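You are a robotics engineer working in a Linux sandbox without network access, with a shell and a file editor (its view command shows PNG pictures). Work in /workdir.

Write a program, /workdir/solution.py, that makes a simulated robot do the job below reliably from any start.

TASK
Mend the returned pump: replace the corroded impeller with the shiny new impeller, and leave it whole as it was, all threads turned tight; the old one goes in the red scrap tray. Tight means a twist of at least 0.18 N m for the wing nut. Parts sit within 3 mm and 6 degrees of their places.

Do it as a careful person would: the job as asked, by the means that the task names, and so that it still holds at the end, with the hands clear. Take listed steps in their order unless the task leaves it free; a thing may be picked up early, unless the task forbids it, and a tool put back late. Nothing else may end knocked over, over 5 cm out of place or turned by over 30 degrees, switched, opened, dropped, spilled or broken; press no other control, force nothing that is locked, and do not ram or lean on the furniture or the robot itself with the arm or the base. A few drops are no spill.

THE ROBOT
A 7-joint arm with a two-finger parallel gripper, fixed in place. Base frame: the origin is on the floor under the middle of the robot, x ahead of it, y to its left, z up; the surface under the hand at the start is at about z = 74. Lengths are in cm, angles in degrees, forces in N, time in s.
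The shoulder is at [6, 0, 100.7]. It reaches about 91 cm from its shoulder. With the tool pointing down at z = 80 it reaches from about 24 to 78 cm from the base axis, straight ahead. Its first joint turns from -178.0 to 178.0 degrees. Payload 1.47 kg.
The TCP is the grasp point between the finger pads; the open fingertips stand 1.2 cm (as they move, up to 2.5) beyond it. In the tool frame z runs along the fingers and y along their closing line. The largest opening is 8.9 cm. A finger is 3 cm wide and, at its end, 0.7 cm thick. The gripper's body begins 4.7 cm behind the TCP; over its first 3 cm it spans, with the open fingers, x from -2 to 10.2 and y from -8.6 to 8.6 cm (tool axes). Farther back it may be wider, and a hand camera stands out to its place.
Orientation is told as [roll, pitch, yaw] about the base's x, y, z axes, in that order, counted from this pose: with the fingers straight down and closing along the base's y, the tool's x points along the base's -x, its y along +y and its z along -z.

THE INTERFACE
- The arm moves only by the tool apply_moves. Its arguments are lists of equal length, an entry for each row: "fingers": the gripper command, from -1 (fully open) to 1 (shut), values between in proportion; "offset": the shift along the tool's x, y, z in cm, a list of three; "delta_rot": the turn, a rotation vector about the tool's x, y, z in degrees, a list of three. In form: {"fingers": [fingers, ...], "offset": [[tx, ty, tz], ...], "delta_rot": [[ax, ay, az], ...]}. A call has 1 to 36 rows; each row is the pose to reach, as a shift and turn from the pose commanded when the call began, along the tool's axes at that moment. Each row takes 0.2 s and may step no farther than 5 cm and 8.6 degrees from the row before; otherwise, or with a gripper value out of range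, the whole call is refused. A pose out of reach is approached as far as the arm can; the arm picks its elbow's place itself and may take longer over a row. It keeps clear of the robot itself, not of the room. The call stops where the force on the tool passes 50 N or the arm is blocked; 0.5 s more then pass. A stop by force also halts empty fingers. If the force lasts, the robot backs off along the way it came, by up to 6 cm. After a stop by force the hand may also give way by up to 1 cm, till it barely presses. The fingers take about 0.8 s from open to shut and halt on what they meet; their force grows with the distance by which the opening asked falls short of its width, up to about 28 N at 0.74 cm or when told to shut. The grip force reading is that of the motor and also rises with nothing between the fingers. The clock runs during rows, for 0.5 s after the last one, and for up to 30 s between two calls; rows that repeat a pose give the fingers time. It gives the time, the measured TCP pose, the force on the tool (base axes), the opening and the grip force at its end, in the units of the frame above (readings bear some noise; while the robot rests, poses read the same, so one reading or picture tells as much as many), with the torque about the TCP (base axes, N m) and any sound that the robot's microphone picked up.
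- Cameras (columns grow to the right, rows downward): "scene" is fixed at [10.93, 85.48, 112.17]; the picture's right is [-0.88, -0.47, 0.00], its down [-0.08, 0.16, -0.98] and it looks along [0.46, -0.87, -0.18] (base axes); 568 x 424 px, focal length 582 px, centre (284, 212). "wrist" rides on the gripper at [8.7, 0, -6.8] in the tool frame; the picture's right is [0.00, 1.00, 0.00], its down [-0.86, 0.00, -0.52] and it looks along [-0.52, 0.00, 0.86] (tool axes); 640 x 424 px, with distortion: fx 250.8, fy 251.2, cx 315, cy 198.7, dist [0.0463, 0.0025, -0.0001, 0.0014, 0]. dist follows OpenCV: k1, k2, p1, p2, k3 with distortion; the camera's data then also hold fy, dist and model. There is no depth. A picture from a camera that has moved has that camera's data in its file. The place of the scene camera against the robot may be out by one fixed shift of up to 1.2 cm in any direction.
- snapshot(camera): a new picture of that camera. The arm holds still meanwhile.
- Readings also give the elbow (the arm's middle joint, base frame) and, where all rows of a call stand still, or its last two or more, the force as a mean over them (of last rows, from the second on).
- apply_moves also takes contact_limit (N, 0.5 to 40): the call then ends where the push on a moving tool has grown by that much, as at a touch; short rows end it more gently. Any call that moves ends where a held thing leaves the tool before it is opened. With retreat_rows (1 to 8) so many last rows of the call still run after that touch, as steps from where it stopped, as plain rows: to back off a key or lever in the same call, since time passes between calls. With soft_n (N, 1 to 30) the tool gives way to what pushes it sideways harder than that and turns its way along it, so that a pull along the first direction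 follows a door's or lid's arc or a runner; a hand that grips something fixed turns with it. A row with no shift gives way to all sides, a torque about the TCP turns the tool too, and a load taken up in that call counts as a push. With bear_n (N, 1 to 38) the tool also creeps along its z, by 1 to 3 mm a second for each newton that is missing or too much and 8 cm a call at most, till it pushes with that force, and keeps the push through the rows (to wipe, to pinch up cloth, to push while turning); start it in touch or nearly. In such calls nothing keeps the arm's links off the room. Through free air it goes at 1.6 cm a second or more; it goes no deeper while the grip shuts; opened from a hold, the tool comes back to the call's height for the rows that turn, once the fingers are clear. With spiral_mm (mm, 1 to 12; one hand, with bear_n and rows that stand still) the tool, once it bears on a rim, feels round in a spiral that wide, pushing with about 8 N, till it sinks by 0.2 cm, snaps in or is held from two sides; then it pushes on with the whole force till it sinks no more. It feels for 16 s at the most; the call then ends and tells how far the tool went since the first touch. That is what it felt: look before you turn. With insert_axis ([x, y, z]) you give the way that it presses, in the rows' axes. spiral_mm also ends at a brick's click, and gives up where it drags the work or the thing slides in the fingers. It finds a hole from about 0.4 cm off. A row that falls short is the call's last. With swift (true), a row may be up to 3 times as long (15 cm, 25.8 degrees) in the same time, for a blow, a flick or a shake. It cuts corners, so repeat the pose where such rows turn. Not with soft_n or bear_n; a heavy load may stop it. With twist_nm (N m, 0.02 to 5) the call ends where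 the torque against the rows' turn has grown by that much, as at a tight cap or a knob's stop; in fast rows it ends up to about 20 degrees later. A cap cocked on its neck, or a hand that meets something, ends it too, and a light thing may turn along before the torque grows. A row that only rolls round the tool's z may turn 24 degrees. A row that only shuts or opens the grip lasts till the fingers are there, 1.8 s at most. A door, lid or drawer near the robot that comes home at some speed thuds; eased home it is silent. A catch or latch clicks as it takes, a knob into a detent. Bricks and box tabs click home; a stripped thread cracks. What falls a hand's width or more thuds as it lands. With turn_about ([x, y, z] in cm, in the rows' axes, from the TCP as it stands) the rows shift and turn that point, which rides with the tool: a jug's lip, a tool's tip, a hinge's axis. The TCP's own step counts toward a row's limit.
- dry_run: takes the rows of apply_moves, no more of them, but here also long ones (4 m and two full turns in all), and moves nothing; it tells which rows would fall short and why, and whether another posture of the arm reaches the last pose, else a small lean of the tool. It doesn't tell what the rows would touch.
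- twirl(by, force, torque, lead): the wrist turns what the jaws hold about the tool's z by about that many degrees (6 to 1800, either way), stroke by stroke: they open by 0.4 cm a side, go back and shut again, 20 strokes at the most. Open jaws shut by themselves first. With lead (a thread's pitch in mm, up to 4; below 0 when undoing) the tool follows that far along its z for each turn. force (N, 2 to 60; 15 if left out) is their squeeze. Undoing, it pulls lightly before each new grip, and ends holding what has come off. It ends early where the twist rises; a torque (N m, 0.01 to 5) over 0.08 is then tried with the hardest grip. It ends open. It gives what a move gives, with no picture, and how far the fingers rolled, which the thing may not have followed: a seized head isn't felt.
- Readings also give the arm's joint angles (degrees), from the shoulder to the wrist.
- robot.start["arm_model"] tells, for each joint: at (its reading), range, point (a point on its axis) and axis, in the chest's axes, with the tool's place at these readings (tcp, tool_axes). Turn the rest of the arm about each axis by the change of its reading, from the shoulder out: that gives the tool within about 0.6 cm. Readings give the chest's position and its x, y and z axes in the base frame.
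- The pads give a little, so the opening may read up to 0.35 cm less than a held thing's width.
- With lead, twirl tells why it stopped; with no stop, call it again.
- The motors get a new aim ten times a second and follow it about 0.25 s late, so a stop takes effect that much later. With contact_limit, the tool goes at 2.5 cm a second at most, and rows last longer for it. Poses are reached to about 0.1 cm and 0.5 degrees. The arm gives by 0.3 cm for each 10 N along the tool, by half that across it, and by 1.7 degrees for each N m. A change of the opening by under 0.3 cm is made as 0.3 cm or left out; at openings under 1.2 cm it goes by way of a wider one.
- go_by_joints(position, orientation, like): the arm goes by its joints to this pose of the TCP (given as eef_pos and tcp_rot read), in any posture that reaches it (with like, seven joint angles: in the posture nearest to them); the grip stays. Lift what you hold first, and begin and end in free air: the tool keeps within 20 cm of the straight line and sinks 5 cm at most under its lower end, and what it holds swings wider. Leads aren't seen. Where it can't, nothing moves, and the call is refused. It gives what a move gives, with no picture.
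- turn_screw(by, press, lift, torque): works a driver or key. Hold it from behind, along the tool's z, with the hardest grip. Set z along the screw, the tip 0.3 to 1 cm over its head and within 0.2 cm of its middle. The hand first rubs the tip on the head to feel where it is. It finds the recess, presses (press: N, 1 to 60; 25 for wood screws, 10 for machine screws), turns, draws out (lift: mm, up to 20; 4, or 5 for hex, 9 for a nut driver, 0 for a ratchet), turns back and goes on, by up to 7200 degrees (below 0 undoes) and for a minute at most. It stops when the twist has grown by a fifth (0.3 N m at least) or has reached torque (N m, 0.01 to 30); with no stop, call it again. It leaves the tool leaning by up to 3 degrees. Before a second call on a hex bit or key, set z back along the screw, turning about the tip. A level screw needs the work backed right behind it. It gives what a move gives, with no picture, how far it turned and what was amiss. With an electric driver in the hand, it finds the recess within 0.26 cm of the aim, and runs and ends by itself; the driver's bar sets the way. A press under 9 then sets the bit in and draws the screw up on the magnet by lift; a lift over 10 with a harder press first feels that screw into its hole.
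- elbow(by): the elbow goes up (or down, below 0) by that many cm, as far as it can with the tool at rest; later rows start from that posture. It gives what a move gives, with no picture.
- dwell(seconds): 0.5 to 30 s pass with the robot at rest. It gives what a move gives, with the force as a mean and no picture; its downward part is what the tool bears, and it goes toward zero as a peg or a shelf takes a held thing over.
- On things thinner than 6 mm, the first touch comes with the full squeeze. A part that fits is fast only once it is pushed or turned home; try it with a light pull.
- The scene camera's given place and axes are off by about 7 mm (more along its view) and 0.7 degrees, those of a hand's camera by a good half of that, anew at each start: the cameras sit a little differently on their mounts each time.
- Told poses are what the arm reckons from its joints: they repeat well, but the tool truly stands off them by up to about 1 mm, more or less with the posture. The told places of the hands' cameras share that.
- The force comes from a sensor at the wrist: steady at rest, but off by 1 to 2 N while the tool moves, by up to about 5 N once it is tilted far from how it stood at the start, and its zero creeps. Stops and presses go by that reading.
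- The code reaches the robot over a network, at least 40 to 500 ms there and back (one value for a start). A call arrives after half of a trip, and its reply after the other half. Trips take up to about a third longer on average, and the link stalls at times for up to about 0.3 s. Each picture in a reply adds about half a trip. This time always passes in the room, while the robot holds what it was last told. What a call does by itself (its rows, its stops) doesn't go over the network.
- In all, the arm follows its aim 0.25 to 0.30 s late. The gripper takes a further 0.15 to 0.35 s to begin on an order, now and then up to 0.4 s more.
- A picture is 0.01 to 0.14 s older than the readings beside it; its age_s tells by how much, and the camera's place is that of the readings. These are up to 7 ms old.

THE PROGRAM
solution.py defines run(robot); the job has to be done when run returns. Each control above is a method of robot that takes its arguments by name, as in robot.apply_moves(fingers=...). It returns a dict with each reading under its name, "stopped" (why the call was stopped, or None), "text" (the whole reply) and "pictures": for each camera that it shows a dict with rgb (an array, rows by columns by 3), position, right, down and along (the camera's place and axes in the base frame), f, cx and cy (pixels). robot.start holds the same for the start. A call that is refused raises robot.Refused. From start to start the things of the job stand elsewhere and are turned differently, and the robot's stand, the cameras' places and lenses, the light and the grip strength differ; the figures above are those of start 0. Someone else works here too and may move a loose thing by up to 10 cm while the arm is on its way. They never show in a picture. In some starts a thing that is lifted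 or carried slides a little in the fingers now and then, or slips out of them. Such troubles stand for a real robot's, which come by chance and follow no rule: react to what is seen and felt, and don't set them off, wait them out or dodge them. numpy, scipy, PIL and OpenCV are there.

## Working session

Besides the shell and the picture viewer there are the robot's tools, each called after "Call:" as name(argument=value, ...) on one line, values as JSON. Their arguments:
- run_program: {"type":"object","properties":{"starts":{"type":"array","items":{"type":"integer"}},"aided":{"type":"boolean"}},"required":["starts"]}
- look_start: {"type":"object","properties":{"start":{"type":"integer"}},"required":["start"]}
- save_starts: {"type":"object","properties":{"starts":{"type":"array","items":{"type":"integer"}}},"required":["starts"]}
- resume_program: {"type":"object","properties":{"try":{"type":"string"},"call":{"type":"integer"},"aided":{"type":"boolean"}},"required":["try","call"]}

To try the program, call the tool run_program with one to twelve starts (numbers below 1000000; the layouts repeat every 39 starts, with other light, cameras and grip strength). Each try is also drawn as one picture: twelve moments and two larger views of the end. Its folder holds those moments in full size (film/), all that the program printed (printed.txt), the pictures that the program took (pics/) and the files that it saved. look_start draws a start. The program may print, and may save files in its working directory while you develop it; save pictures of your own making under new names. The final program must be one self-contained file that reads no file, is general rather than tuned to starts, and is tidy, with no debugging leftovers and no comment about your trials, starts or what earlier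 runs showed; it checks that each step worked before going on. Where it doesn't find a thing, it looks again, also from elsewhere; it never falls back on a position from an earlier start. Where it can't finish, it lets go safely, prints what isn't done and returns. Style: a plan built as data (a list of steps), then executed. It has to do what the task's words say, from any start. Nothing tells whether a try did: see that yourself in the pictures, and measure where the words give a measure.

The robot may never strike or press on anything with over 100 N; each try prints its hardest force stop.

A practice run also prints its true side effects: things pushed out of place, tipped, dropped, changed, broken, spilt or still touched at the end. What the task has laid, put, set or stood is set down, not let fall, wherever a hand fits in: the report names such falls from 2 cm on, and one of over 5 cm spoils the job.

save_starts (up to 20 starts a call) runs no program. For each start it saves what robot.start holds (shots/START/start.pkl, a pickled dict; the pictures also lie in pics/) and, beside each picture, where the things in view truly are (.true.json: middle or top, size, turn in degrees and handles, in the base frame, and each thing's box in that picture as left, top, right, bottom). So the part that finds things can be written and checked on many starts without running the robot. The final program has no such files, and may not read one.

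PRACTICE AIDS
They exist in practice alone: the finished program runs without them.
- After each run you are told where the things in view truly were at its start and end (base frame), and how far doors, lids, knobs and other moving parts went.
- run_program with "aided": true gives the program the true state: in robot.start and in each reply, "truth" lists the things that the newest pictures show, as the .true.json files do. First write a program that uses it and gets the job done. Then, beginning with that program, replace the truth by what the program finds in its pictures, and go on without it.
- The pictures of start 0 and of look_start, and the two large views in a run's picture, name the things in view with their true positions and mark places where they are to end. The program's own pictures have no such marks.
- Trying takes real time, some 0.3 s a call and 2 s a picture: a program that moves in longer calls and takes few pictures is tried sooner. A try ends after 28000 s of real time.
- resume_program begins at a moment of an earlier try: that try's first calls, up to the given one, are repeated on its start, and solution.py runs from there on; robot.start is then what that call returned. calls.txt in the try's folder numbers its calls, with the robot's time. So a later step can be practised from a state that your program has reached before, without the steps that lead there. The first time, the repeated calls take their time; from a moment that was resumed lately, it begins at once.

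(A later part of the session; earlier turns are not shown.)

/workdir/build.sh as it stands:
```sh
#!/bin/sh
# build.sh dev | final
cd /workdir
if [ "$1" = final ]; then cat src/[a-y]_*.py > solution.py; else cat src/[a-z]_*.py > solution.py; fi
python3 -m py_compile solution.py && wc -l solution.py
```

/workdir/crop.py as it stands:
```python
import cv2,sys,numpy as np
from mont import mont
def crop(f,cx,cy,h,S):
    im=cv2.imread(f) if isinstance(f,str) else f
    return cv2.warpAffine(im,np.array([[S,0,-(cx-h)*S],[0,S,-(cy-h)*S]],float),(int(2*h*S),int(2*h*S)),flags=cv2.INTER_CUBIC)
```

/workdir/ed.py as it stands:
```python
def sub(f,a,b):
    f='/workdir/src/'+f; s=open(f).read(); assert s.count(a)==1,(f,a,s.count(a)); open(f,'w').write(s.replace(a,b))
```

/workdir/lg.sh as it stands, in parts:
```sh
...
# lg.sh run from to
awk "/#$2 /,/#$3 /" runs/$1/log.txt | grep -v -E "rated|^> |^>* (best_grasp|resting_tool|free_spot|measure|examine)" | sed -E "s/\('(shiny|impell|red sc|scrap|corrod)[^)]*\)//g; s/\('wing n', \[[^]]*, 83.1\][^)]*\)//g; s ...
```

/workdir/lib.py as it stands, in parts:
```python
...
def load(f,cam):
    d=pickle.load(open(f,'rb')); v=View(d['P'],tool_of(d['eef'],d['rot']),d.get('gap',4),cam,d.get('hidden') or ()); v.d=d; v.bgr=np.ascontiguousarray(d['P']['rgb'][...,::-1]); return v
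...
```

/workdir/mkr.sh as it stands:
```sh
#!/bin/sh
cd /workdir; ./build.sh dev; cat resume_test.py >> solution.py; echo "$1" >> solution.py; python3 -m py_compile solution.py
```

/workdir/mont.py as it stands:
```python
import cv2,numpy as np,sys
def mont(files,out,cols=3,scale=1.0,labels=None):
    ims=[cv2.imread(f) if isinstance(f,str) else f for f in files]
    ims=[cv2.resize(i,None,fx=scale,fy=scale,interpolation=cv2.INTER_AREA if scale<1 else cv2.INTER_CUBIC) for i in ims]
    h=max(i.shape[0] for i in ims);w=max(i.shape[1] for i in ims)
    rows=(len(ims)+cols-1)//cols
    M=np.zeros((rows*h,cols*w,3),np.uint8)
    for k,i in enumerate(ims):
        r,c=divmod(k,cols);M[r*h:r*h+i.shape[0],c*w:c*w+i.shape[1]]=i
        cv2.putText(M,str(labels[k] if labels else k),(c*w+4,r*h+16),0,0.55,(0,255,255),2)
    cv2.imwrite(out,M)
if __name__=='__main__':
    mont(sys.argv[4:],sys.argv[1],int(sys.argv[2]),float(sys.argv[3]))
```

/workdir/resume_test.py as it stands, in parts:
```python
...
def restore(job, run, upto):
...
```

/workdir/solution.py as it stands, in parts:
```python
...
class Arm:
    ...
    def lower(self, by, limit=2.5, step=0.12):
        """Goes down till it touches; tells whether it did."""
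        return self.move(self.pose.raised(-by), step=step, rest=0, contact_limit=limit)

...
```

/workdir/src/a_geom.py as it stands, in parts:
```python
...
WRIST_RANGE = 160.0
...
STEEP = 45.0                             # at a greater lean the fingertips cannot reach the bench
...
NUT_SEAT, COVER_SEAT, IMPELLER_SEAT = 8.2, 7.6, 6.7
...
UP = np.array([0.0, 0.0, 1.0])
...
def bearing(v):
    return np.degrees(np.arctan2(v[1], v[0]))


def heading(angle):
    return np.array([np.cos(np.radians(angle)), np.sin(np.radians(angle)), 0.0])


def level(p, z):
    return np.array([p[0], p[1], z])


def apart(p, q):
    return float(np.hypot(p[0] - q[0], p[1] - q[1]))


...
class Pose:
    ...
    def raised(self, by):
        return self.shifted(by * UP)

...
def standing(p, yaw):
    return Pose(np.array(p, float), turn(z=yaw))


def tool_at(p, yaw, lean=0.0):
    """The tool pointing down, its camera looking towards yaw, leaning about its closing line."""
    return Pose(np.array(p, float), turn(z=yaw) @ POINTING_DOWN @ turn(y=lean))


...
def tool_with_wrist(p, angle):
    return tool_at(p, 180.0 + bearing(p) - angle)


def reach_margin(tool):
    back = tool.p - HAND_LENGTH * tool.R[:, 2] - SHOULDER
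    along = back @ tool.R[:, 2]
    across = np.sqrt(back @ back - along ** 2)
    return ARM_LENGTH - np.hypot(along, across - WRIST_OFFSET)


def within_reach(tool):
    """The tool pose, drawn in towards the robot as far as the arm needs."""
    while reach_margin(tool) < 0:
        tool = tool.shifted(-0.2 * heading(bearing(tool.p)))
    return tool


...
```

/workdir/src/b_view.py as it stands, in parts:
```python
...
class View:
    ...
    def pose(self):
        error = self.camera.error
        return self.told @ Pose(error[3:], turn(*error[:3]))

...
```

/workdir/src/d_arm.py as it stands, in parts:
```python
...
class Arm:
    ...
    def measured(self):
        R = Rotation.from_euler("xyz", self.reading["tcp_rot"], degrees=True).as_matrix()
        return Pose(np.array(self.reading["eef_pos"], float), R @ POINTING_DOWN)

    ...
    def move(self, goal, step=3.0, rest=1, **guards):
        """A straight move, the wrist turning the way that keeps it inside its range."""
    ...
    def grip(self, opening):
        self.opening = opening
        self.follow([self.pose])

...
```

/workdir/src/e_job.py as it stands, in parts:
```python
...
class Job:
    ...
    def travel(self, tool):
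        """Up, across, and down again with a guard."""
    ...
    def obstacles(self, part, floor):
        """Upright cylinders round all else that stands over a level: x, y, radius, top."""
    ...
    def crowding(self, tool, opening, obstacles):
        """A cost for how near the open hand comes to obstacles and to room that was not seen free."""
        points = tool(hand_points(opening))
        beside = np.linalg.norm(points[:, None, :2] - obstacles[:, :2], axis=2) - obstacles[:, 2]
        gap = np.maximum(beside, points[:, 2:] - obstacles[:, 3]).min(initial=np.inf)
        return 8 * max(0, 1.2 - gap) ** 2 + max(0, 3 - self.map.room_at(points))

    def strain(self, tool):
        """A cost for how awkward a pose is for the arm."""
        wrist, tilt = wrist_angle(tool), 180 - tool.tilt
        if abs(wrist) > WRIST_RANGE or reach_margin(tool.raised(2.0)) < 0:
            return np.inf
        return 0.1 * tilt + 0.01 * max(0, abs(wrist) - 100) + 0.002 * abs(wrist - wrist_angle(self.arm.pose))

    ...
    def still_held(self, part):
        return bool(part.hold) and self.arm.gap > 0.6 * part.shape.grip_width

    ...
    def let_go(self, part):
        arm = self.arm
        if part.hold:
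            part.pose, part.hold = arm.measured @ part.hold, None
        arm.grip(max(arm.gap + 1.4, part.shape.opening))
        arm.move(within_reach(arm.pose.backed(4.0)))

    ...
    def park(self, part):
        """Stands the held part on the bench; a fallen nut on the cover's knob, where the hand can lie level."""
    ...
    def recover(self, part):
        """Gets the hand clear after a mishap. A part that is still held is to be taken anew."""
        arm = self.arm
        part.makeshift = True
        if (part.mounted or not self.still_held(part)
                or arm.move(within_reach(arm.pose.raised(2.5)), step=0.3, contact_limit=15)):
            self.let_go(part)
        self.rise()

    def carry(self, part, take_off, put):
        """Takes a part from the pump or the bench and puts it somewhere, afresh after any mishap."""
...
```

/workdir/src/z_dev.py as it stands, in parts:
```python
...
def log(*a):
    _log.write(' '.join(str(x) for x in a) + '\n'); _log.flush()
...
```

```bash
cd /workdir && grep -A12 "^> inspect_shaft" runs/026_start74/log.txt | grep -v "^    #"; ./mkr.sh 'SEED=0
def setup(job):
    restore(job,"026_start74",33)
    job.old.home=job.new.home=standing(job.pump.p+IMPELLER_SEAT*UP,YAW); job.hub_top=TOP
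def STEPS(job, drop, first): return [("r", setup, (job,)),("c",job.carry,(job.new,job.pull_off,job.fit_impeller))]'; echo "YAW=$(grep -A12 '^> inspect_shaft' runs/026_start74/log.txt | grep '<< hexagon_yaw' | awk '{print $3}'); TOP=$(grep -A12 '^> inspect_shaft' runs/026_start74/log.txt | grep '<< probe' | awk '{print $3}')" >> solution.py; tail -2 solution.py
```

```text
> inspect_shaft
>> probe [66.87  4.98 82.88] 82.88
<< probe 82.91
>> look_into_pump
1570 solution.py
def STEPS(job, drop, first): return [("r", setup, (job,)),("c",job.carry,(job.new,job.pull_off,job.fit_impeller))]
YAW=; TOP=82.91
```

```bash
cd /workdir && Y=$(grep -A20 '^> inspect_shaft' runs/026_start74/log.txt | grep '<< hexagon_yaw' | awk '{print $3}'); sed -i "s/^YAW=;/YAW=$Y;/" solution.py; tail -1 solution.py; python3 -m py_compile solution.py
```

```text
YAW=29.72; TOP=82.91
```

Call:
resume_program(try="026_start74", call=365, aided=true)

```text
start 74: the program ran to its end; ended at 901 s after 72 calls; force stops 0; side effects: none; picture: runs/027_start74/film.png
truly, at the start (base frame, cm): shiny new impeller middle [53.3, 21.1, 75.1], turned 46.0 degrees; impeller cover middle [66.1, 5.0, 82.8], turned -90.0 degrees; wing nut middle [69.7, 0.4, 83.1], turned -90.0 degrees; wing nut middle [69.7, 9.6, 83.1], turned -90.0 degrees; wing nut middle [61.7, 5.0, 83.1], turned -90.0 degrees; scrap top [68.0, -19.0, 74.4], turned -87.0 degrees; red scrap tray middle [68.0, -19.0, 76.0], turned -87.0 degrees
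truly, at the end (base frame, cm): shiny new impeller middle [67.0, 5.0, 81.8], turned 151.0 degrees; impeller cover middle [45.6, 0.6, 75.3], turned -95.0 degrees; wing nut middle [55.4, -8.0, 74.9], turned 75.0 degrees; wing nut middle [67.5, 25.0, 74.9], turned 5.0 degrees; wing nut middle [50.9, 12.0, 74.9], turned 105.0 degrees; corroded impeller middle [66.9, -18.8, 75.5], turned -170.0 degrees; scrap top [68.0, -19.0, 74.4], turned -87.0 degrees; red scrap tray middle [68.0, -19.0, 76.0], turned -87.0 degrees; leaflet middle [88.8, -5.6, 87.3], turned -86.0 degrees
The pump is mended.
```

```bash
cd /workdir && grep -v "rated\|hexagon" runs/027_start74/log.txt | sed -n '12,62p' | sed -E "s/SNAP (p[0-9]+) (\('shiny[^)]*\)).*/SNAP \1 \2/; s/ t [0-9.]+ / /; s/ E [0-9]+//" | cut -c1-165
```

```text
    #6 apply 5  [62.78, 22.84, 89.58] [0.2, -0.3, 108.0] F [-0.6, 0.0, -0.4] T -0.01 gap 3.8 0.1 J [17, 31, 6, 85, -3, 63, 95]  
    #7 SNAP p002 ('shiny ', [63.7, 20.6, 75.1], -59.0, 180)
    #8 apply 24  [64.3, 18.17, 89.6] [0.1, 0.0, -72.0] F [-0.5, 0.0, -0.4] T -0.01 gap 3.8 0.1 J [-10, 35, 36, 86, -22, 65, -77]  
    #9 elbow 0 {'by': 15} [64.32, 18.19, 89.62] [0.1, 0.0, -72.0] F [-0.4, -0.1, -0.2] T 0.0 gap 3.8 0.1 J [-6, 34, 31, 86, -19, 64, -79]  ['out of reach, approached
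    #10 SNAP p003 ('shiny ', [63.7, 20.6, 75.1], -59.0, 180)
<<<< fit_part [0.92,P(63.49,20.49,76.18 y0.0 t0.0)]
<<< examine True P(63.49,20.49,76.18 y0.0 t0.0)
>> pick_up new impeller
>>> best_grasp new impeller
<<< best_grasp G(P(62.34,19.53,76.89 y40.0 t146.0) w5.9 d5.4 lean-24) P(63.49,20.49,76.18 y0.0 t0.0)
    #11 apply 1  [64.32, 18.18, 89.61] [0.1, 0.0, -72.0] F [-0.3, -0.1, -0.3] T -0.01 gap 7.29 0.0 J [-6, 34, 31, 86, -19, 64, -79]  
    #12 apply 32  [62.37, 19.48, 89.51] [0.1, -0.1, 40.0] F [-0.3, 0.0, -0.6] T -0.01 gap 7.29 0.2 J [28, 28, -11, 91, 6, 61, 155]  
    #13 apply 6  [62.34, 19.51, 89.9] [-0.1, -34.1, 40.2] F [-0.1, 0.0, -0.2] T -0.01 gap 7.29 0.0 J [15, 14, 4, 122, 43, 15, 119]  
    #14 apply 19 {'contact_limit': 5} [62.37, 19.53, 80.9] [-0.1, -34.1, 40.2] F [-0.3, 0.0, -0.6] T -0.02 gap 7.29 0.2 J [6, 27, 16, 119, 62, 4, 97]  
>>> measure new impeller
    #15 SNAP p004 ('shiny ', [63.7, 20.6, 75.1], -59.0, 180)
<<< measure True P(63.64,20.60,76.18 y0.0 t0.0)
    #16 apply 6 {'contact_limit': 5} [61.46, 18.84, 78.79] [-0.1, -34.0, 40.2] F [-0.1, 0.1, -0.5] T -0.01 gap 7.29 0.1 J [-1, 30, 25, 120, 67, 0, 89]  
    #17 apply 5 {'contact_limit': 5} [62.47, 19.64, 77.28] [-0.1, -34.1, 40.2] F [-0.2, -0.2, -0.6] T -0.01 gap 7.29 0.0 J [0, 34, 25, 117, 67, -1, 89]  
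    #18 apply 19 {'contact_limit': 2} [62.5, 19.63, 76.42] [-0.1, -34.1, 40.2] F [-0.3, 0.0, -0.5] T -0.03 gap 7.29 0.0 J [-2, 36, 27, 116, 68, -3, 86]  
>>> close_on new impeller 5.90
    #19 apply 1  [62.49, 19.7, 76.63] [0.1, -34.5, 40.0] F [-1.2, 0.4, 4.3] T 0.04 gap 5.84 28.1 J [-3, 36, 29, 116, 69, -3, 85]  
>>> lift new impeller
    #20 apply 5  [61.87, 19.04, 77.64] [0.1, -34.2, 39.9] F [-0.4, -0.3, -2.4] T 0.0 gap 5.84 27.2 J [-2, 33, 27, 118, 69, -1, 87]  
>> park new impeller
>>> free_spot new impeller
<<< free_spot [59.37 29.48 73.98] P(63.64,20.60,76.18 y0.0 t0.0)
>>> set_down new impeller [59.37 29.48 73.98] [72.00]
>>>> resting_tool new impeller [59.37 29.48 73.98] [72.00]
<<<< resting_tool P(58.92,27.83,78.08 y-105.0 t108.0) P(63.64,20.60,76.18 y0.0 t0.0)
    #21 apply 5  [61.84, 19.03, 89.9] [0.1, -34.1, 39.8] F [-0.6, -0.1, -2.3] T -0.03 gap 5.84 27.8 J [13, 13, 5, 123, 44, 15, 118]  
    #22 apply 6  [61.87, 19.02, 89.88] [0.0, -0.2, 39.8] F [-0.1, 0.0, -2.1] T 0.0 gap 5.84 27.8 J [26, 26, -9, 93, 4, 60, 155]  
    #23 apply 28  [58.89, 27.79, 89.48] [0.0, 0.1, -105.0] F [-0.1, -0.1, -2.3] T 0.0 gap 5.84 27.6 J [6, 30, 26, 90, -14, 62, -38]  
    #24 elbow 0 {'by': 15} [58.94, 27.84, 89.48] [0.0, 0.1, -105.1] F [-0.3, 0.2, -2.3] T -0.01 gap 5.84 27.8 J [18, 28, 11, 90, -6, 61, -43]  ['out of reach, approa
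    #25 apply 10  [58.93, 27.79, 90.31] [-0.4, 72.1, -105.5] F [0.0, 0.1, -2.1] T -0.01 gap 5.84 27.4 J [-27, 30, 44, 118, 88, 43, -141]  
    #26 elbow 0 {'by': 15} [58.93, 27.8, 90.33] [-0.3, 72.0, -105.4] F [-0.3, 0.1, -2.3] T -0.05 gap 5.84 28.0 J [2, 23, 8, 119, 97, 57, -140]  ['out of reach, appro
    #27 apply 23 {'contact_limit': 5} [58.93, 27.87, 79.61] [-0.4, 72.0, -105.5] F [-0.3, -0.1, -2.3] T -0.04 gap 5.84 27.5 J [2, 38, 8, 114, 101, 58, -153]  
    #28 apply 24 {'contact_limit': 2.5} [59.0, 27.85, 78.13] [-0.4, 72.1, -105.4] F [-0.2, -0.4, -0.5] T -0.04 gap 5.84 28.0 J [2, 40, 8, 113, 102, 58, -154] STOP ro
>>>> let_go new impeller
    #29 apply 1  [59.0, 27.85, 78.14] [-0.4, 72.1, -105.4] F [-0.3, -0.2, -0.4] T -0.03 gap 7.2 0.0 J [2, 40, 8, 113, 102, 58, -154]  
    #30 apply 3  [57.94, 24.1, 79.37] [-0.4, 72.1, -105.5] F [-0.1, 0.0, -0.5] T -0.03 gap 7.2 0.1 J [0, 36, 6, 117, 98, 61, -154]  
>>> measure new impeller
    #31 SNAP p005 ('shiny ', [58.3, 26.6, 75.1], 168.0, 0)
<<< measure False P(59.17,28.48,76.76 y-91.8 t73.8)
>>> locate new impeller
>>>> examine new impeller [59.17 28.48 76.76]
    #32 apply 4  [57.9, 24.09, 90.33] [-0.3, 72.0, -105.4] F [-0.3, 0.0, -0.3] T -0.06 gap 7.2 0.0 J [0, 20, 7, 122, 94, 60, -141]  
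    #33 apply 10  [57.95, 24.14, 90.28] [0.2, -0.1, -105.0] F [-0.4, -0.1, -0.5] T 0.0 gap 7.2 0.0 J [29, 22, -5, 97, 2, 59, -51]  
    #34 apply 7  [60.26, 26.22, 89.61] [-0.2, 0.1, -64.4] F [-0.5, 0.2, -0.3] T 0.01 gap 7.2 0.0 J [24, 29, 1, 88, -1, 62, -89]  
    #35 SNAP p006 ('shiny ', [58.3, 26.6, 75.1], 168.0, 0)
    #36 apply 24  [58.07, 30.7, 89.58] [0.0, -0.1, 115.6] F [-0.2, 0.0, -0.7] T 0.0 gap 7.2 0.1 J [52, 32, -28, 88, 17, 63, 84]  
```

View /workdir/runs/027_start74/film.png

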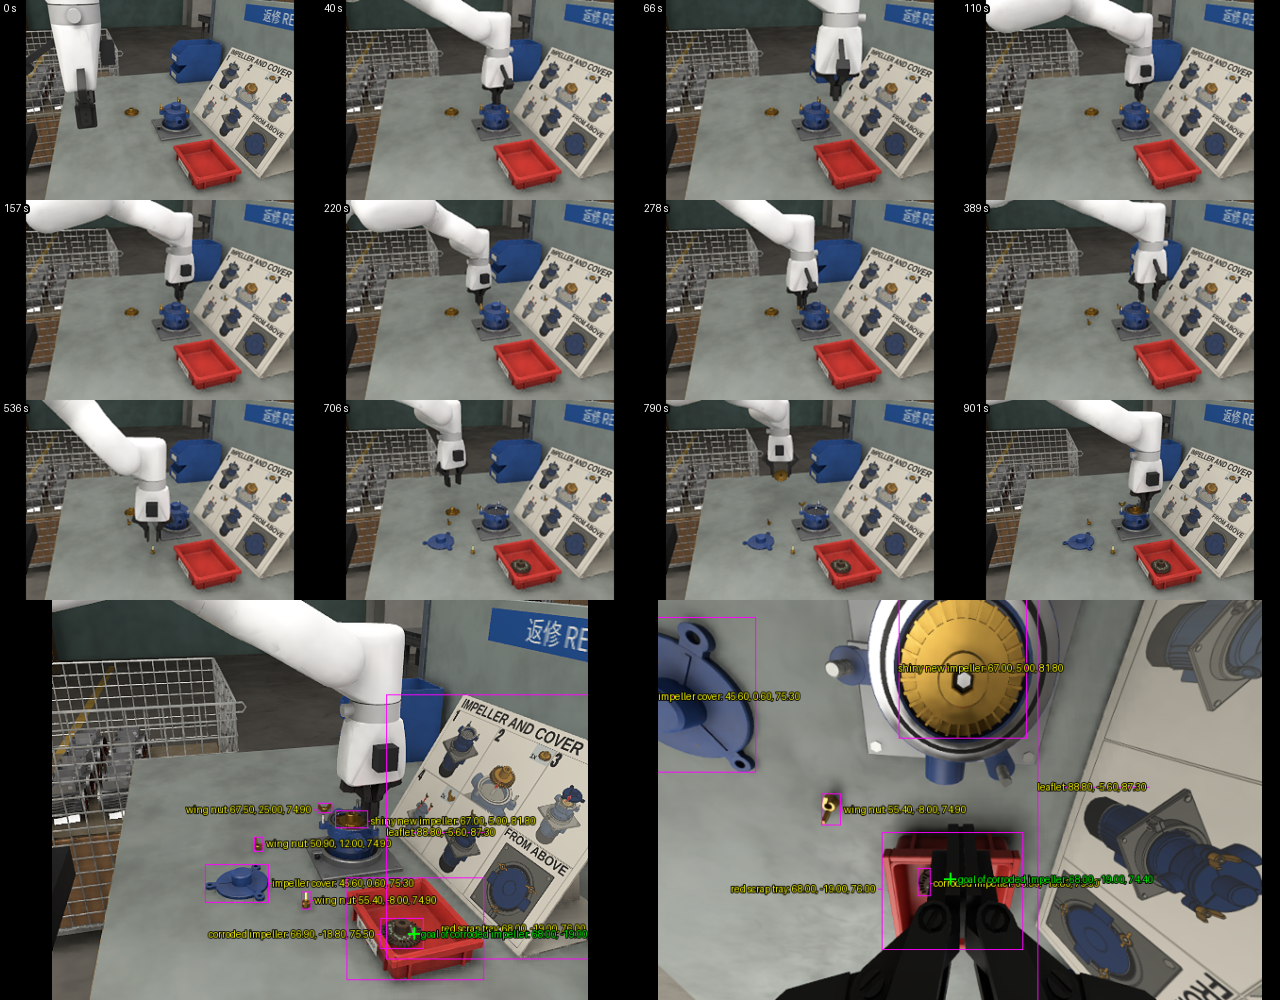

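```bash
cd /workdir && cat > flip_test.py <<'E'
SEED=1
YAW=29.72; TOP=82.91
rng=np.random.default_rng(SEED)
def setup(job):
    restore(job,"026_start74",33)
    job.old.home=job.new.home=standing(job.pump.p+IMPELLER_SEAT*UP,YAW); job.hub_top=TOP
def tumble(job, part):
    arm=job.arm
    for _ in range(200):
        a=bearing(job.pump.p)+180+rng.uniform(-90,90); r=rng.uniform(15,24); p=level(job.pump.p+r*heading(a),job.bench+rng.uniform(7.5,9))
        tool=tool_at(p,180+bearing(p)+rng.uniform(-50,50),88)
        if np.hypot(*p[:2])>50 and job.crowding(tool.raised(-6),7,job.obstacles(part,job.bench))<0.5: break
    try: job.travel(tool)
    except Setback: pass
    part.pose,part.hold=arm.measured@part.hold,None
    arm.grip(arm.gap+4); arm.robot.dwell(seconds=2.0)
    log('DROP',part.name,f'r={r:.1f}')
    job.carry(part,job.pull_off,lambda p:None)
    log('RECOVERED',part.name)
def STEPS(job, drop, first): return [("r",setup,(job,)),("f",first,(job.new,))]+[("t",tumble,(job,job.new))]*8
E
./mkr.sh "$(cat flip_test.py)"; cat dd.py
```

```text
1570 solution.py
from lib import *
import re
def ev(run,maxn,only=None):
    L=open(f'{run}/log.txt').read().split('\n'); out=[]; cur=None; pump=None; k=-1
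    for i,l in enumerate(L):
        if l.startswith('DROP'):
            k+=1; cur=[]; out.append(cur); need=l; cur.append(f'D{k} '+l[5:])
            j=next((j for j in range(i,len(L)) if 'SNAP' in L[j]),None)
            if j:
                v=loadp(f'{run}/'+re.search(r'SNAP (p\d+)',L[j]).group(1)+'.pkl'); name=l[5:].split(' r=')[0]; P=v.poses[name]
                T=truth(v,{'wing':'wing nut','cove':'impeller cover','corr':'corroded','new ':'shiny'}[name[:4]])
                T=[t for t in T if all(apart(t['centre'],q.p)>0.3 for n,q in v.poses.items() if n!=name and n[:4]==name[:4])]
                for t in T[:1]: cur[0]+=f' -> r={apart(t["centre"],v.d["pump"][0]):.1f} z={t["centre"][2]-74:.1f} tilt={t.get("tilt")} '+L[j].split()[2]
            continue
        if cur is None: continue
        if l.startswith('RECOVERED'): cur.append('OK'); cur=None; continue
        m=re.match(r'<+ fit_part \[([\d.nan]+),P\(.*?,.*?,(.*?) y.* t(.*)\)',l)
        if m: cur.append(f'fit{m.group(1)}/z{float(m.group(2))-74:.1f}/t{float(m.group(3)):.0f}')
        m=re.match(r'<+ best_grasp G\(P\(.* t(.*?)\) w(.*?) d(.*?) ',l)
        if m: cur.append(f'G(t{float(m.group(1)):.0f},w{m.group(2)})')
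        if re.match(r'>+ park',l): cur.append('park')
        if re.match(r'<+ examine False',l): cur.append('exF')
        if re.match(r'!+ ',l) and not L[i-1].startswith('!'):
            last=next(x for x in L[i::-1] if x.startswith('    #'))
            cur.append('!'+next((s for w,s in (('slipped','slip'),('missed','miss'),('way down','blocked'),('not where','gone'),('touch','notouch'),('its way','hit')) if w in l),l[-40:])+last.split()[0])
    for c in out:
        if only is None or c[-1]!='OK' or len(c)>only: print('  ',*(c if len(c)<=maxn else c[:maxn]+['...',c[-1]]))
        else: print('  ',c[0],'OK')
if __name__=='__main__':
  for run in sorted(glob.glob(f'runs/{sys.argv[1]}_start*'),key=lambda r:int(r.split('start')[1])):
    print(run[5:]); ev(run,int(sys.argv[2]),int(sys.argv[3]) if len(sys.argv)>3 else None)
```

Call:
resume_program(try="026_start74", call=365, aided=true)

```text
start 74: the program ran to its end; ended at 1445 s after 311 calls; force stops 0; side effects: rw impeller is still touched; picture: runs/028_start74/film.png
truly, at the start (base frame, cm): shiny new impeller middle [53.3, 21.1, 75.1], turned 46.0 degrees; impeller cover middle [66.1, 5.0, 82.8], turned -90.0 degrees; wing nut middle [69.7, 0.4, 83.1], turned -90.0 degrees; wing nut middle [69.7, 9.6, 83.1], turned -90.0 degrees; wing nut middle [61.7, 5.0, 83.1], turned -90.0 degrees; scrap top [68.0, -19.0, 74.4], turned -87.0 degrees; red scrap tray middle [68.0, -19.0, 76.0], turned -87.0 degrees
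truly, at the end (base frame, cm): shiny new impeller middle [66.6, 31.3, 76.6], turned -67.0 degrees; impeller cover middle [45.6, 0.6, 75.3], turned -95.0 degrees; wing nut middle [55.4, -8.0, 74.9], turned 75.0 degrees; wing nut middle [71.4, 31.1, 74.9], turned -20.0 degrees; wing nut middle [50.9, 12.0, 74.9], turned 105.0 degrees; corroded impeller middle [66.9, -18.8, 75.5], turned -170.0 degrees; scrap top [68.0, -19.0, 74.4], turned -87.0 degrees; leaflet middle [88.8, -5.6, 87.3], turned -86.0 degrees
The pump is mended.
```

```bash
cd /workdir && python3 dd.py 028 22; grep "STOP\|out of reach" runs/028_start74/log.txt | grep -v "force on the tool chang\|elbow" | cut -c1-60,150-300
```

```text
028_start74
   D0 new impeller r=0 -> r=15.9 z=1.1 tilt=180 p000 fit0.91/z2.2/t0 fit0.90/z2.2/t0 G(t146,w5.9) park !slip#23 fit0.95/z-0.0/t0 fit0.98/z-0.0/t0 G(t0,w2.2) OK
   D1 new impeller r=18.6 -> r=15.4 z=1.1 tilt=0 p010 fit0.96/z-0.0/t0 fit0.98/z-0.0/t0 G(t0,w2.2) OK
   D2 new impeller r=23.7 -> r=17.6 z=1.1 tilt=0 p015 fit0.97/z-0.0/t0 fit0.98/z-0.0/t0 G(t0,w2.2) OK
   D3 new impeller r=22.2 -> r=15.9 z=1.1 tilt=0 p020 fit0.99/z-0.0/t0 fit0.97/z-0.0/t0 G(t0,w2.2) OK
   D4 new impeller r=21.5 -> r=17.2 z=1.1 tilt=0 p025 fit0.97/z-0.0/t0 fit0.98/z-0.0/t0 G(t0,w2.2) OK
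   D5 new impeller r=18.2 -> r=27.0 z=1.1 tilt=180 p030 fit0.91/z2.2/t0 fit0.84/z2.2/t0 G(t146,w5.9) park !slip#172 park !notouch#176 fit0.97/z-0.0/t0 fit0.98/z-0.0/t0 G(t0,w2.2) OK
   D6 new impeller r=20.6 -> r=16.4 z=1.1 tilt=0 p040 fit0.96/z-0.0/t0 fit0.98/z-0.0/t0 G(t24,w2.2) OK
   D7 new impeller r=20.0 -> r=14.4 z=1.1 tilt=0 p045 fit0.93/z-0.0/t0 fit0.99/z-0.0/t0 G(t16,w2.2) OK
   D8 new impeller r=21.8 -> r=19.6 z=1.1 tilt=0 p050 fit0.98/z-0.0/t0 G(t0,w5.9) park fit0.90/z0.6/t11 G(t4,w2.2) park fit0.99/z-0.0/t0 G(t0,w2.2) OK
    #23 apply 28  t 787.7 [60.06, 24.45, 89.59] [-0.1, -0.1, row 17: the held thing left the tool; the command ['heard: thud']
    #146 apply 24 {'contact_limit': 5} t 1064.8 [58.97, 21.43, 129, -18, -88, -12] STOP row 17: the arm was blocked (forearm on something ['the forearm leant on something, up to 16 N', 'stops so far: 1']
    #172 apply 30  t 1132.5 [49.25, 25.32, 89.53] [0.2, 0.2,OP row 24: the held thing left the tool; the command ['heard: thud', 'stops so far: 1']
    #225 apply 12  t 1250.9 [57.18, 22.56, 93.07] [-3.6, 88.] STOP row 12: the held thing left the tool; the command ['heard: thud', 'stops so far: 1']
```

```bash
cd /workdir && python3 - <<'E'
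from ed import sub
sub('e_job.py','''        if abs(wrist) > WRIST_RANGE or reach_margin(tool.raised(2.0)) < 0:
            return np.inf
''','''        forearm_low = tilt > STEEP and abs(wrist) < 45.0
        if forearm_low or abs(wrist) > WRIST_RANGE or reach_margin(tool.raised(2.0)) < 0:
            return np.inf
''')
sub('e_job.py','''        if (part.mounted or not self.still_held(part)
                or arm.move(within_reach(arm.pose.raised(2.5)), step=0.3, contact_limit=15)):
            self.let_go(part)
''','''        caught = part.mounted or (self.still_held(part) and arm.move(
            within_reach(arm.pose.raised(2.5)), step=0.3, contact_limit=15))
        if caught or not self.still_held(part):
            self.let_go(part)
''')
E
cat > mkflip.py <<'E'
import re,sys,subprocess
run,seed,n=sys.argv[1],sys.argv[2],sys.argv[3]
L=open(f'runs/{run}/log.txt').read(); i=L.index('> carry new impeller'); H=L[:i]
call=re.findall(r'#(\d+) ',H)[-1]; p=int(re.findall(r'SNAP p(\d+)',H)[-1])
src=f'''SEED={seed}
rng=np.random.default_rng(SEED)
def setup(job):
    restore(job,"{run}",{p})
    job.old.home=job.new.home=standing(job.pump.p+IMPELLER_SEAT*UP,0.); job.old.mounted=False
def tumble(job, part):
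    global LEANS
    arm=job.arm
    if part.hold: job.park(part)
    keep,LEANS=LEANS,(-24,)
    job.carry(part,job.pull_off,lambda p:None); LEANS=keep
    for _ in range(400):
        a=bearing(job.pump.p)+180+rng.uniform(-110,110); r=rng.uniform(13,24); p=level(job.pump.p+r*heading(a),job.bench+rng.uniform(7.5,8.5))
        tool=tool_at(p,180+bearing(p)+rng.choice([-1,1])*rng.uniform(55,110),rng.uniform(76,88))
        if np.hypot(*p[:2])>48 and job.crowding(tool.raised(-6),7,job.obstacles(part,job.bench))<0.5 and np.isfinite(job.strain(tool)): break
    try: job.travel(tool)
    except Setback: pass
    part.pose,part.hold=arm.measured@part.hold,None
    arm.grip(arm.gap+4); arm.robot.dwell(seconds=2.0)
    log('DROP',part.name,f'r={{r:.1f}}')
    job.carry(part,job.pull_off,lambda p:None)
    log('RECOVERED',part.name)
def STEPS(job, drop, first): return [("r",setup,(job,))]+[("t",tumble,(job,job.new))]*{n}
'''
subprocess.run(['./mkr.sh',src]); print('resume',run,'call',call)
E
python3 mkflip.py 026_start72 2 8
```

```text
1572 solution.py
resume 026_start72 call 339
```

Call:
resume_program(try="026_start72", call=339, aided=true)

```text
start 72: the program ran to its end; ended at 1713 s after 565 calls; force stops 0; side effects: rw impeller is still touched; picture: runs/029_start72/film.png
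truly, at the start (base frame, cm): shiny new impeller middle [53.3, -15.3, 75.1], turned 155.0 degrees; impeller cover middle [61.1, -5.0, 82.8], turned -90.0 degrees; wing nut middle [64.7, -9.6, 83.1], turned -90.0 degrees; wing nut middle [64.7, -0.4, 83.1], turned -90.0 degrees; wing nut middle [56.7, -5.0, 83.1], turned -90.0 degrees; scrap top [63.0, -29.0, 74.4], turned -87.0 degrees
truly, at the end (base frame, cm): shiny new impeller middle [45.5, -22.1, 76.6], turned 155.0 degrees; impeller cover middle [41.8, -6.8, 75.3], turned -100.0 degrees; wing nut middle [58.7, 12.1, 74.9], turned 105.0 degrees; wing nut middle [51.7, 7.8, 75.1], turned 96.0 degrees; corroded impeller middle [62.2, -28.6, 75.5], turned -145.0 degrees; scrap top [63.0, -29.0, 74.4], turned -87.0 degrees; red scrap tray middle [63.0, -29.0, 76.0], turned -87.0 degrees; leaflet middle [85.5, -25.4, 87.3], turned -92.0 degrees
The pump is mended.
```

```bash
cd /workdir && python3 dd.py 029 22; grep "STOP\|out of reach\|leant" runs/029_start72/log.txt | grep -v "force on the tool chang\|elbow" | cut -c1-60,150-300; grep -E "apply.* 7[0-9]\.[0-9], -?[0-9.]+\] F.*STOP" runs/029_start72/log.txt | cut -c1-170
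```

```text
029_start72
   D0 new impeller r=19.3 -> r=9.6 z=1.9 tilt=0 p003 fit0.93/z0.8/t0 fit0.95/z0.7/t0 G(t0,w2.2) OK
   D1 new impeller r=23.7 -> r=12.2 z=1.1 tilt=180 p012 exF fit0.94/z2.1/t0 G(t146,w5.9) park fit0.97/z-0.1/t0 fit0.97/z-0.1/t0 G(t0,w2.2) OK
   D2 new impeller r=19.9 -> r=11.3 z=1.7 tilt=12 p028 fit0.91/z0.6/t12 fit0.92/z0.6/t13 G(t5,w2.2) park fit0.96/z-0.1/t0 G(t0,w2.2) OK
   D3 new impeller r=23.5 -> r=14.8 z=1.5 tilt=8 p041 fit0.72/z0.3/t0 fit0.92/z0.4/t8 G(t1,w2.2) park fit0.97/z-0.1/t0 G(t0,w2.2) OK
   D4 new impeller r=20.3 -> r=10.5 z=1.1 tilt=180 p054 exF fit0.93/z2.1/t0 G(t146,w5.9) park fit0.98/z-0.1/t0 fit0.97/z-0.1/t0 G(t0,w2.2) OK
   D5 new impeller r=22.3 -> r=15.0 z=1.1 tilt=0 p070 fit0.96/z-0.1/t0 fit0.96/z-0.1/t0 G(t0,w2.2) OK
   D6 new impeller r=20.6 -> r=9.7 z=1.5 tilt=144 p079 fit0.62/z2.5/t84 fit0.87/z2.3/t144 G(t0,w5.9) park fit0.87/z2.5/t142 G(t16,w5.9) park fit0.97/z-0.1/t0 fit0.96/z-0.1/t0 G(t0,w2.2) OK
   D7 new impeller r=18.8 -> r=11.2 z=1.1 tilt=180 p098 fit0.89/z2.1/t0 fit0.92/z2.1/t0 G(t146,w5.9) park fit0.96/z-0.1/t0 fit0.97/z-0.1/t0 G(t0,w2.2) OK
    #99 apply 24 {'contact_limit': 2.5} t 821.7 [49.24, 15.82, 77.78] [0.4, 72.0, -104.6] F [-0.1, 0.0, 0.0] T 0.01 E 123 gap 5.89 27.7 J [-5, 30, 0, 134, 93, 70, -163] S
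    #323 apply 24 {'contact_limit': 2.5} t 1236.4 [46.87, -20.73, 77.7] [-0.4, 72.0, -135.4] F [0.0, -0.3, 0.0] T 0.06 E 121 gap 5.89 28.1 J [-50, 36, -4, 121, 75, 79, -1
    #469 apply 24 {'contact_limit': 2.5} t 1529.8 [47.07, -20.56, 78.09] [0.1, 70.1, -134.9] F [-0.1, -0.6, -0.5] T 0.09 E 121 gap 5.89 28.0 J [-44, 35, -10, 122, 77, 80,
    #544 apply 24 {'contact_limit': 2.5} t 1678.4 [46.55, -21.2, 77.79] [0.2, 72.3, -134.7] F [0.3, -0.5, -0.5] T 0.09 E 120 gap 5.84 27.5 J [-41, 38, -15, 121, 79, 85, -
```

```bash
cd /workdir && python3 - <<'E'
from lib import *
last=None
for f in sorted(glob.glob('runs/029_start72/p*.pkl')):
    d=pickle.load(open(f,'rb'))
    T=[(t['centre'],t.get('tilt')) for t in d['truth'] if 'wing' in t['name'] and apart(t['centre'],(50,8))<8]
    if T and T!=last: print(f[-8:],T,d['stack'][:3]); last=T
E
grep -n "DROP\|SNAP p0[01]" runs/029_start72/log.txt | cut -c1-40 | head -16
```

```text
p000.pkl [([51.2, 8.6, 74.9], 0)] ['carry', 'locate', 'examine']
p012.pkl [([51.7, 7.8, 75.1], 45)] ['carry', 'locate', 'examine']
5:    #2 SNAP p000 ('shiny ', [53.3, -15
7:    #4 SNAP p001 ('shiny ', [53.3, -15
19:    #9 SNAP p002 ('shiny ', [53.3, -1
36:DROP new impeller r=19.3
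43:    #24 SNAP p003 ('shiny ', [54.7, -
45:    #26 SNAP p004 ('shiny ', [54.7, -
53:    #28 SNAP p005 ('shiny ', [54.7, -
55:    #30 SNAP p006 ('shiny ', [54.7, -
68:    #34 SNAP p007 ('shiny ', [54.7, -
93:    #45 SNAP p008 ('shiny ', [46.7, -
102:    #48 SNAP p009 ('shiny ', [46.7, 
104:    #50 SNAP p010 ('shiny ', [46.7, 
116:    #55 SNAP p011 ('shiny ', [46.7, 
136:DROP new impeller r=23.7
143:    #73 SNAP p012 ('shiny ', [50.8, 
145:    #75 SNAP p013 ('shiny ', [50.8, 
```

```bash
cd /workdir && rm -rf src_v5 && cp -r src src_v5 && cat > mkover.py <<'E'
import re,sys,subprocess
run,seed,what,n=sys.argv[1:5]
lo,hi=(sys.argv[5:7] or ['0','8'])
L=open(f'runs/{run}/log.txt').read(); i=L.index('> carry new impeller'); H=L[:i]
call=re.findall(r'#(\d+) ',H)[-1]; p=int(re.findall(r'SNAP p(\d+)',H)[-1])
yaw=re.search(r'\n<< hexagon_yaw (\S+)',H).group(1)
src=f'''SEED={seed}
rng=np.random.default_rng(SEED)
def setup(job):
    restore(job,"{run}",{p})
    job.old.home=job.new.home=standing(job.pump.p+IMPELLER_SEAT*UP,{yaw}); job.old.mounted=False
def fall(job, part):
    arm=job.arm
    if not part.hold: job.carry(part,job.pull_off,lambda p:None)
    r=rng.uniform({lo},{hi}); p=level(job.pump.p+r*heading(rng.uniform(0,360)),job.bench+15.5)
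    try: job.travel(within_reach(tool_with_wrist(p,rng.uniform(-100,100))))
    except Setback: pass
    part.pose,part.hold=arm.measured@part.hold,None
    arm.grip(arm.gap+2); arm.robot.dwell(seconds=2.0); arm.move(arm.pose.raised(3))
    log('DROP',part.name,f'r={{r:.1f}}')
    job.carry(part,job.pull_off,lambda p:None)
    log('RECOVERED',part.name)
def STEPS(job, drop, first): return [("r",setup,(job,))]+[("t",fall,(job,job.{what}))]*{n}
'''
subprocess.run(['./mkr.sh',src]); print('resume',run,'call',call)
E
python3 mkover.py 026_start72 3 cover 10
```

```text
1572 solution.py
resume 026_start72 call 339
```

Call:
resume_program(try="026_start72", call=339, aided=true)

```text
start 72: the program ran to its end; ended at 1098 s after 268 calls; force stops 0; side effects: none; picture: runs/030_start72/film.png
truly, at the start (base frame, cm): shiny new impeller middle [53.3, -15.3, 75.1], turned 155.0 degrees; impeller cover middle [61.1, -5.0, 82.8], turned -90.0 degrees; wing nut middle [64.7, -9.6, 83.1], turned -90.0 degrees; wing nut middle [64.7, -0.4, 83.1], turned -90.0 degrees; wing nut middle [56.7, -5.0, 83.1], turned -90.0 degrees; scrap top [63.0, -29.0, 74.4], turned -87.0 degrees
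truly, at the end (base frame, cm): shiny new impeller middle [53.3, -15.3, 75.1], turned 155.0 degrees; impeller cover middle [80.8, -1.2, 75.3], turned -137.0 degrees; wing nut middle [58.7, 12.1, 74.9], turned 105.0 degrees; wing nut middle [67.7, 11.6, 74.9], turned 105.0 degrees; wing nut middle [51.2, 8.6, 74.9], turned 105.0 degrees; corroded impeller middle [62.2, -28.6, 75.5], turned -145.0 degrees; scrap top [63.0, -29.0, 74.4], turned -87.0 degrees; leaflet middle [87.1, -27.2, 87.3], turned -95.0 degrees; red scrap tray middle [63.0, -29.0, 76.0], turned -87.0 degrees
Stopped at 't': the fingers missed the cover.
Not done: t; t; t; t; t; t; t; t; t.
```

```bash
cd /workdir && python3 dd.py 030 22; grep "STOP\|out of reach\|leant" runs/030_start72/log.txt | grep -v "force on the tool chang\|elbow" | cut -c1-60,150-300 | head
```

```text
030_start72
   D0 cover r=0.7 -> r=1.1 z=8.9 tilt=0 p003 fit0.84/z7.5/t0 OK
   D1 cover r=4.7 -> r=19.1 z=1.3 tilt=180 p005 fit0.55/z2.0/t0 exF fit0.91/z2.0/t0 G(t16,w3.4) !miss#52 fit0.92/z1.9/t0 G(t24,w3.4) !miss#68 fit0.92/z1.9/t0 G(t8,w3.4) !miss#85 fit0.90/z1.9/t0 G(t24,w3.4) !miss#101 fit0.89/z2.0/t0 G(t16,w3.4) !blocked#116 fit0.92/z1.9/t0 G(t24,w3.4) !miss#133 fit0.91/z1.9/t0 ... !miss#263
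```

```bash
cd /workdir && python3 mkover.py 026_start72 3 cover 0 && cat >> solution.py <<'E'
def tips(job):
    arm=job.arm
    for g in (0,2.2,3.4,5.9,7.3,8.9):
        arm.grip(g); job.travel(tool_with_wrist(np.array([44.,-19.,77.2]),90.))
        arm.lower(3.0,limit=1.5,step=0.06); print(g,round(arm.gap,2),round(arm.measured.p[2]-job.bench,2),arm.reading['contact_force']); arm.move(arm.pose.raised(1.5))
def STEPS(job, drop, first): return [("r",setup,(job,)),("t",tips,(job,))]
E
```

```text
1572 solution.py
resume 026_start72 call 339
```

Call:
resume_program(try="026_start72", call=339)

```text
start 72: the program ran to its end; ended at 677 s after 25 calls; force stops 0; side effects: none; picture: runs/031_start72/film.png
truly, at the start (base frame, cm): shiny new impeller middle [53.3, -15.3, 75.1], turned 155.0 degrees; impeller cover middle [61.1, -5.0, 82.8], turned -90.0 degrees; wing nut middle [64.7, -9.6, 83.1], turned -90.0 degrees; wing nut middle [64.7, -0.4, 83.1], turned -90.0 degrees; wing nut middle [56.7, -5.0, 83.1], turned -90.0 degrees; scrap top [63.0, -29.0, 74.4], turned -87.0 degrees
truly, at the end (base frame, cm): shiny new impeller middle [53.3, -15.3, 75.1], turned 155.0 degrees; impeller cover middle [41.8, -6.8, 75.3], turned -100.0 degrees; wing nut middle [51.2, 8.6, 74.9], turned 105.0 degrees; corroded impeller middle [62.2, -28.6, 75.5], turned -145.0 degrees; scrap top [63.0, -29.0, 74.4], turned -87.0 degrees; red scrap tray middle [63.0, -29.0, 76.0], turned -87.0 degrees; leaflet middle [85.5, -25.4, 87.3], turned -92.0 degrees
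0 0.0 2.46 [-0.2, -0.3, 0.1]
2.2 2.21 2.56 [-0.1, -0.2, 0.1]
3.4 3.4 2.5 [-0.2, -0.2, 0.2]
5.9 5.89 2.18 [0.0, -0.2, 0.4]
7.3 7.29 1.84 [-0.1, -0.3, 0.1]
8.9 8.88 1.28 [-0.3, -0.1, 0.1]
The pump is mended.
```

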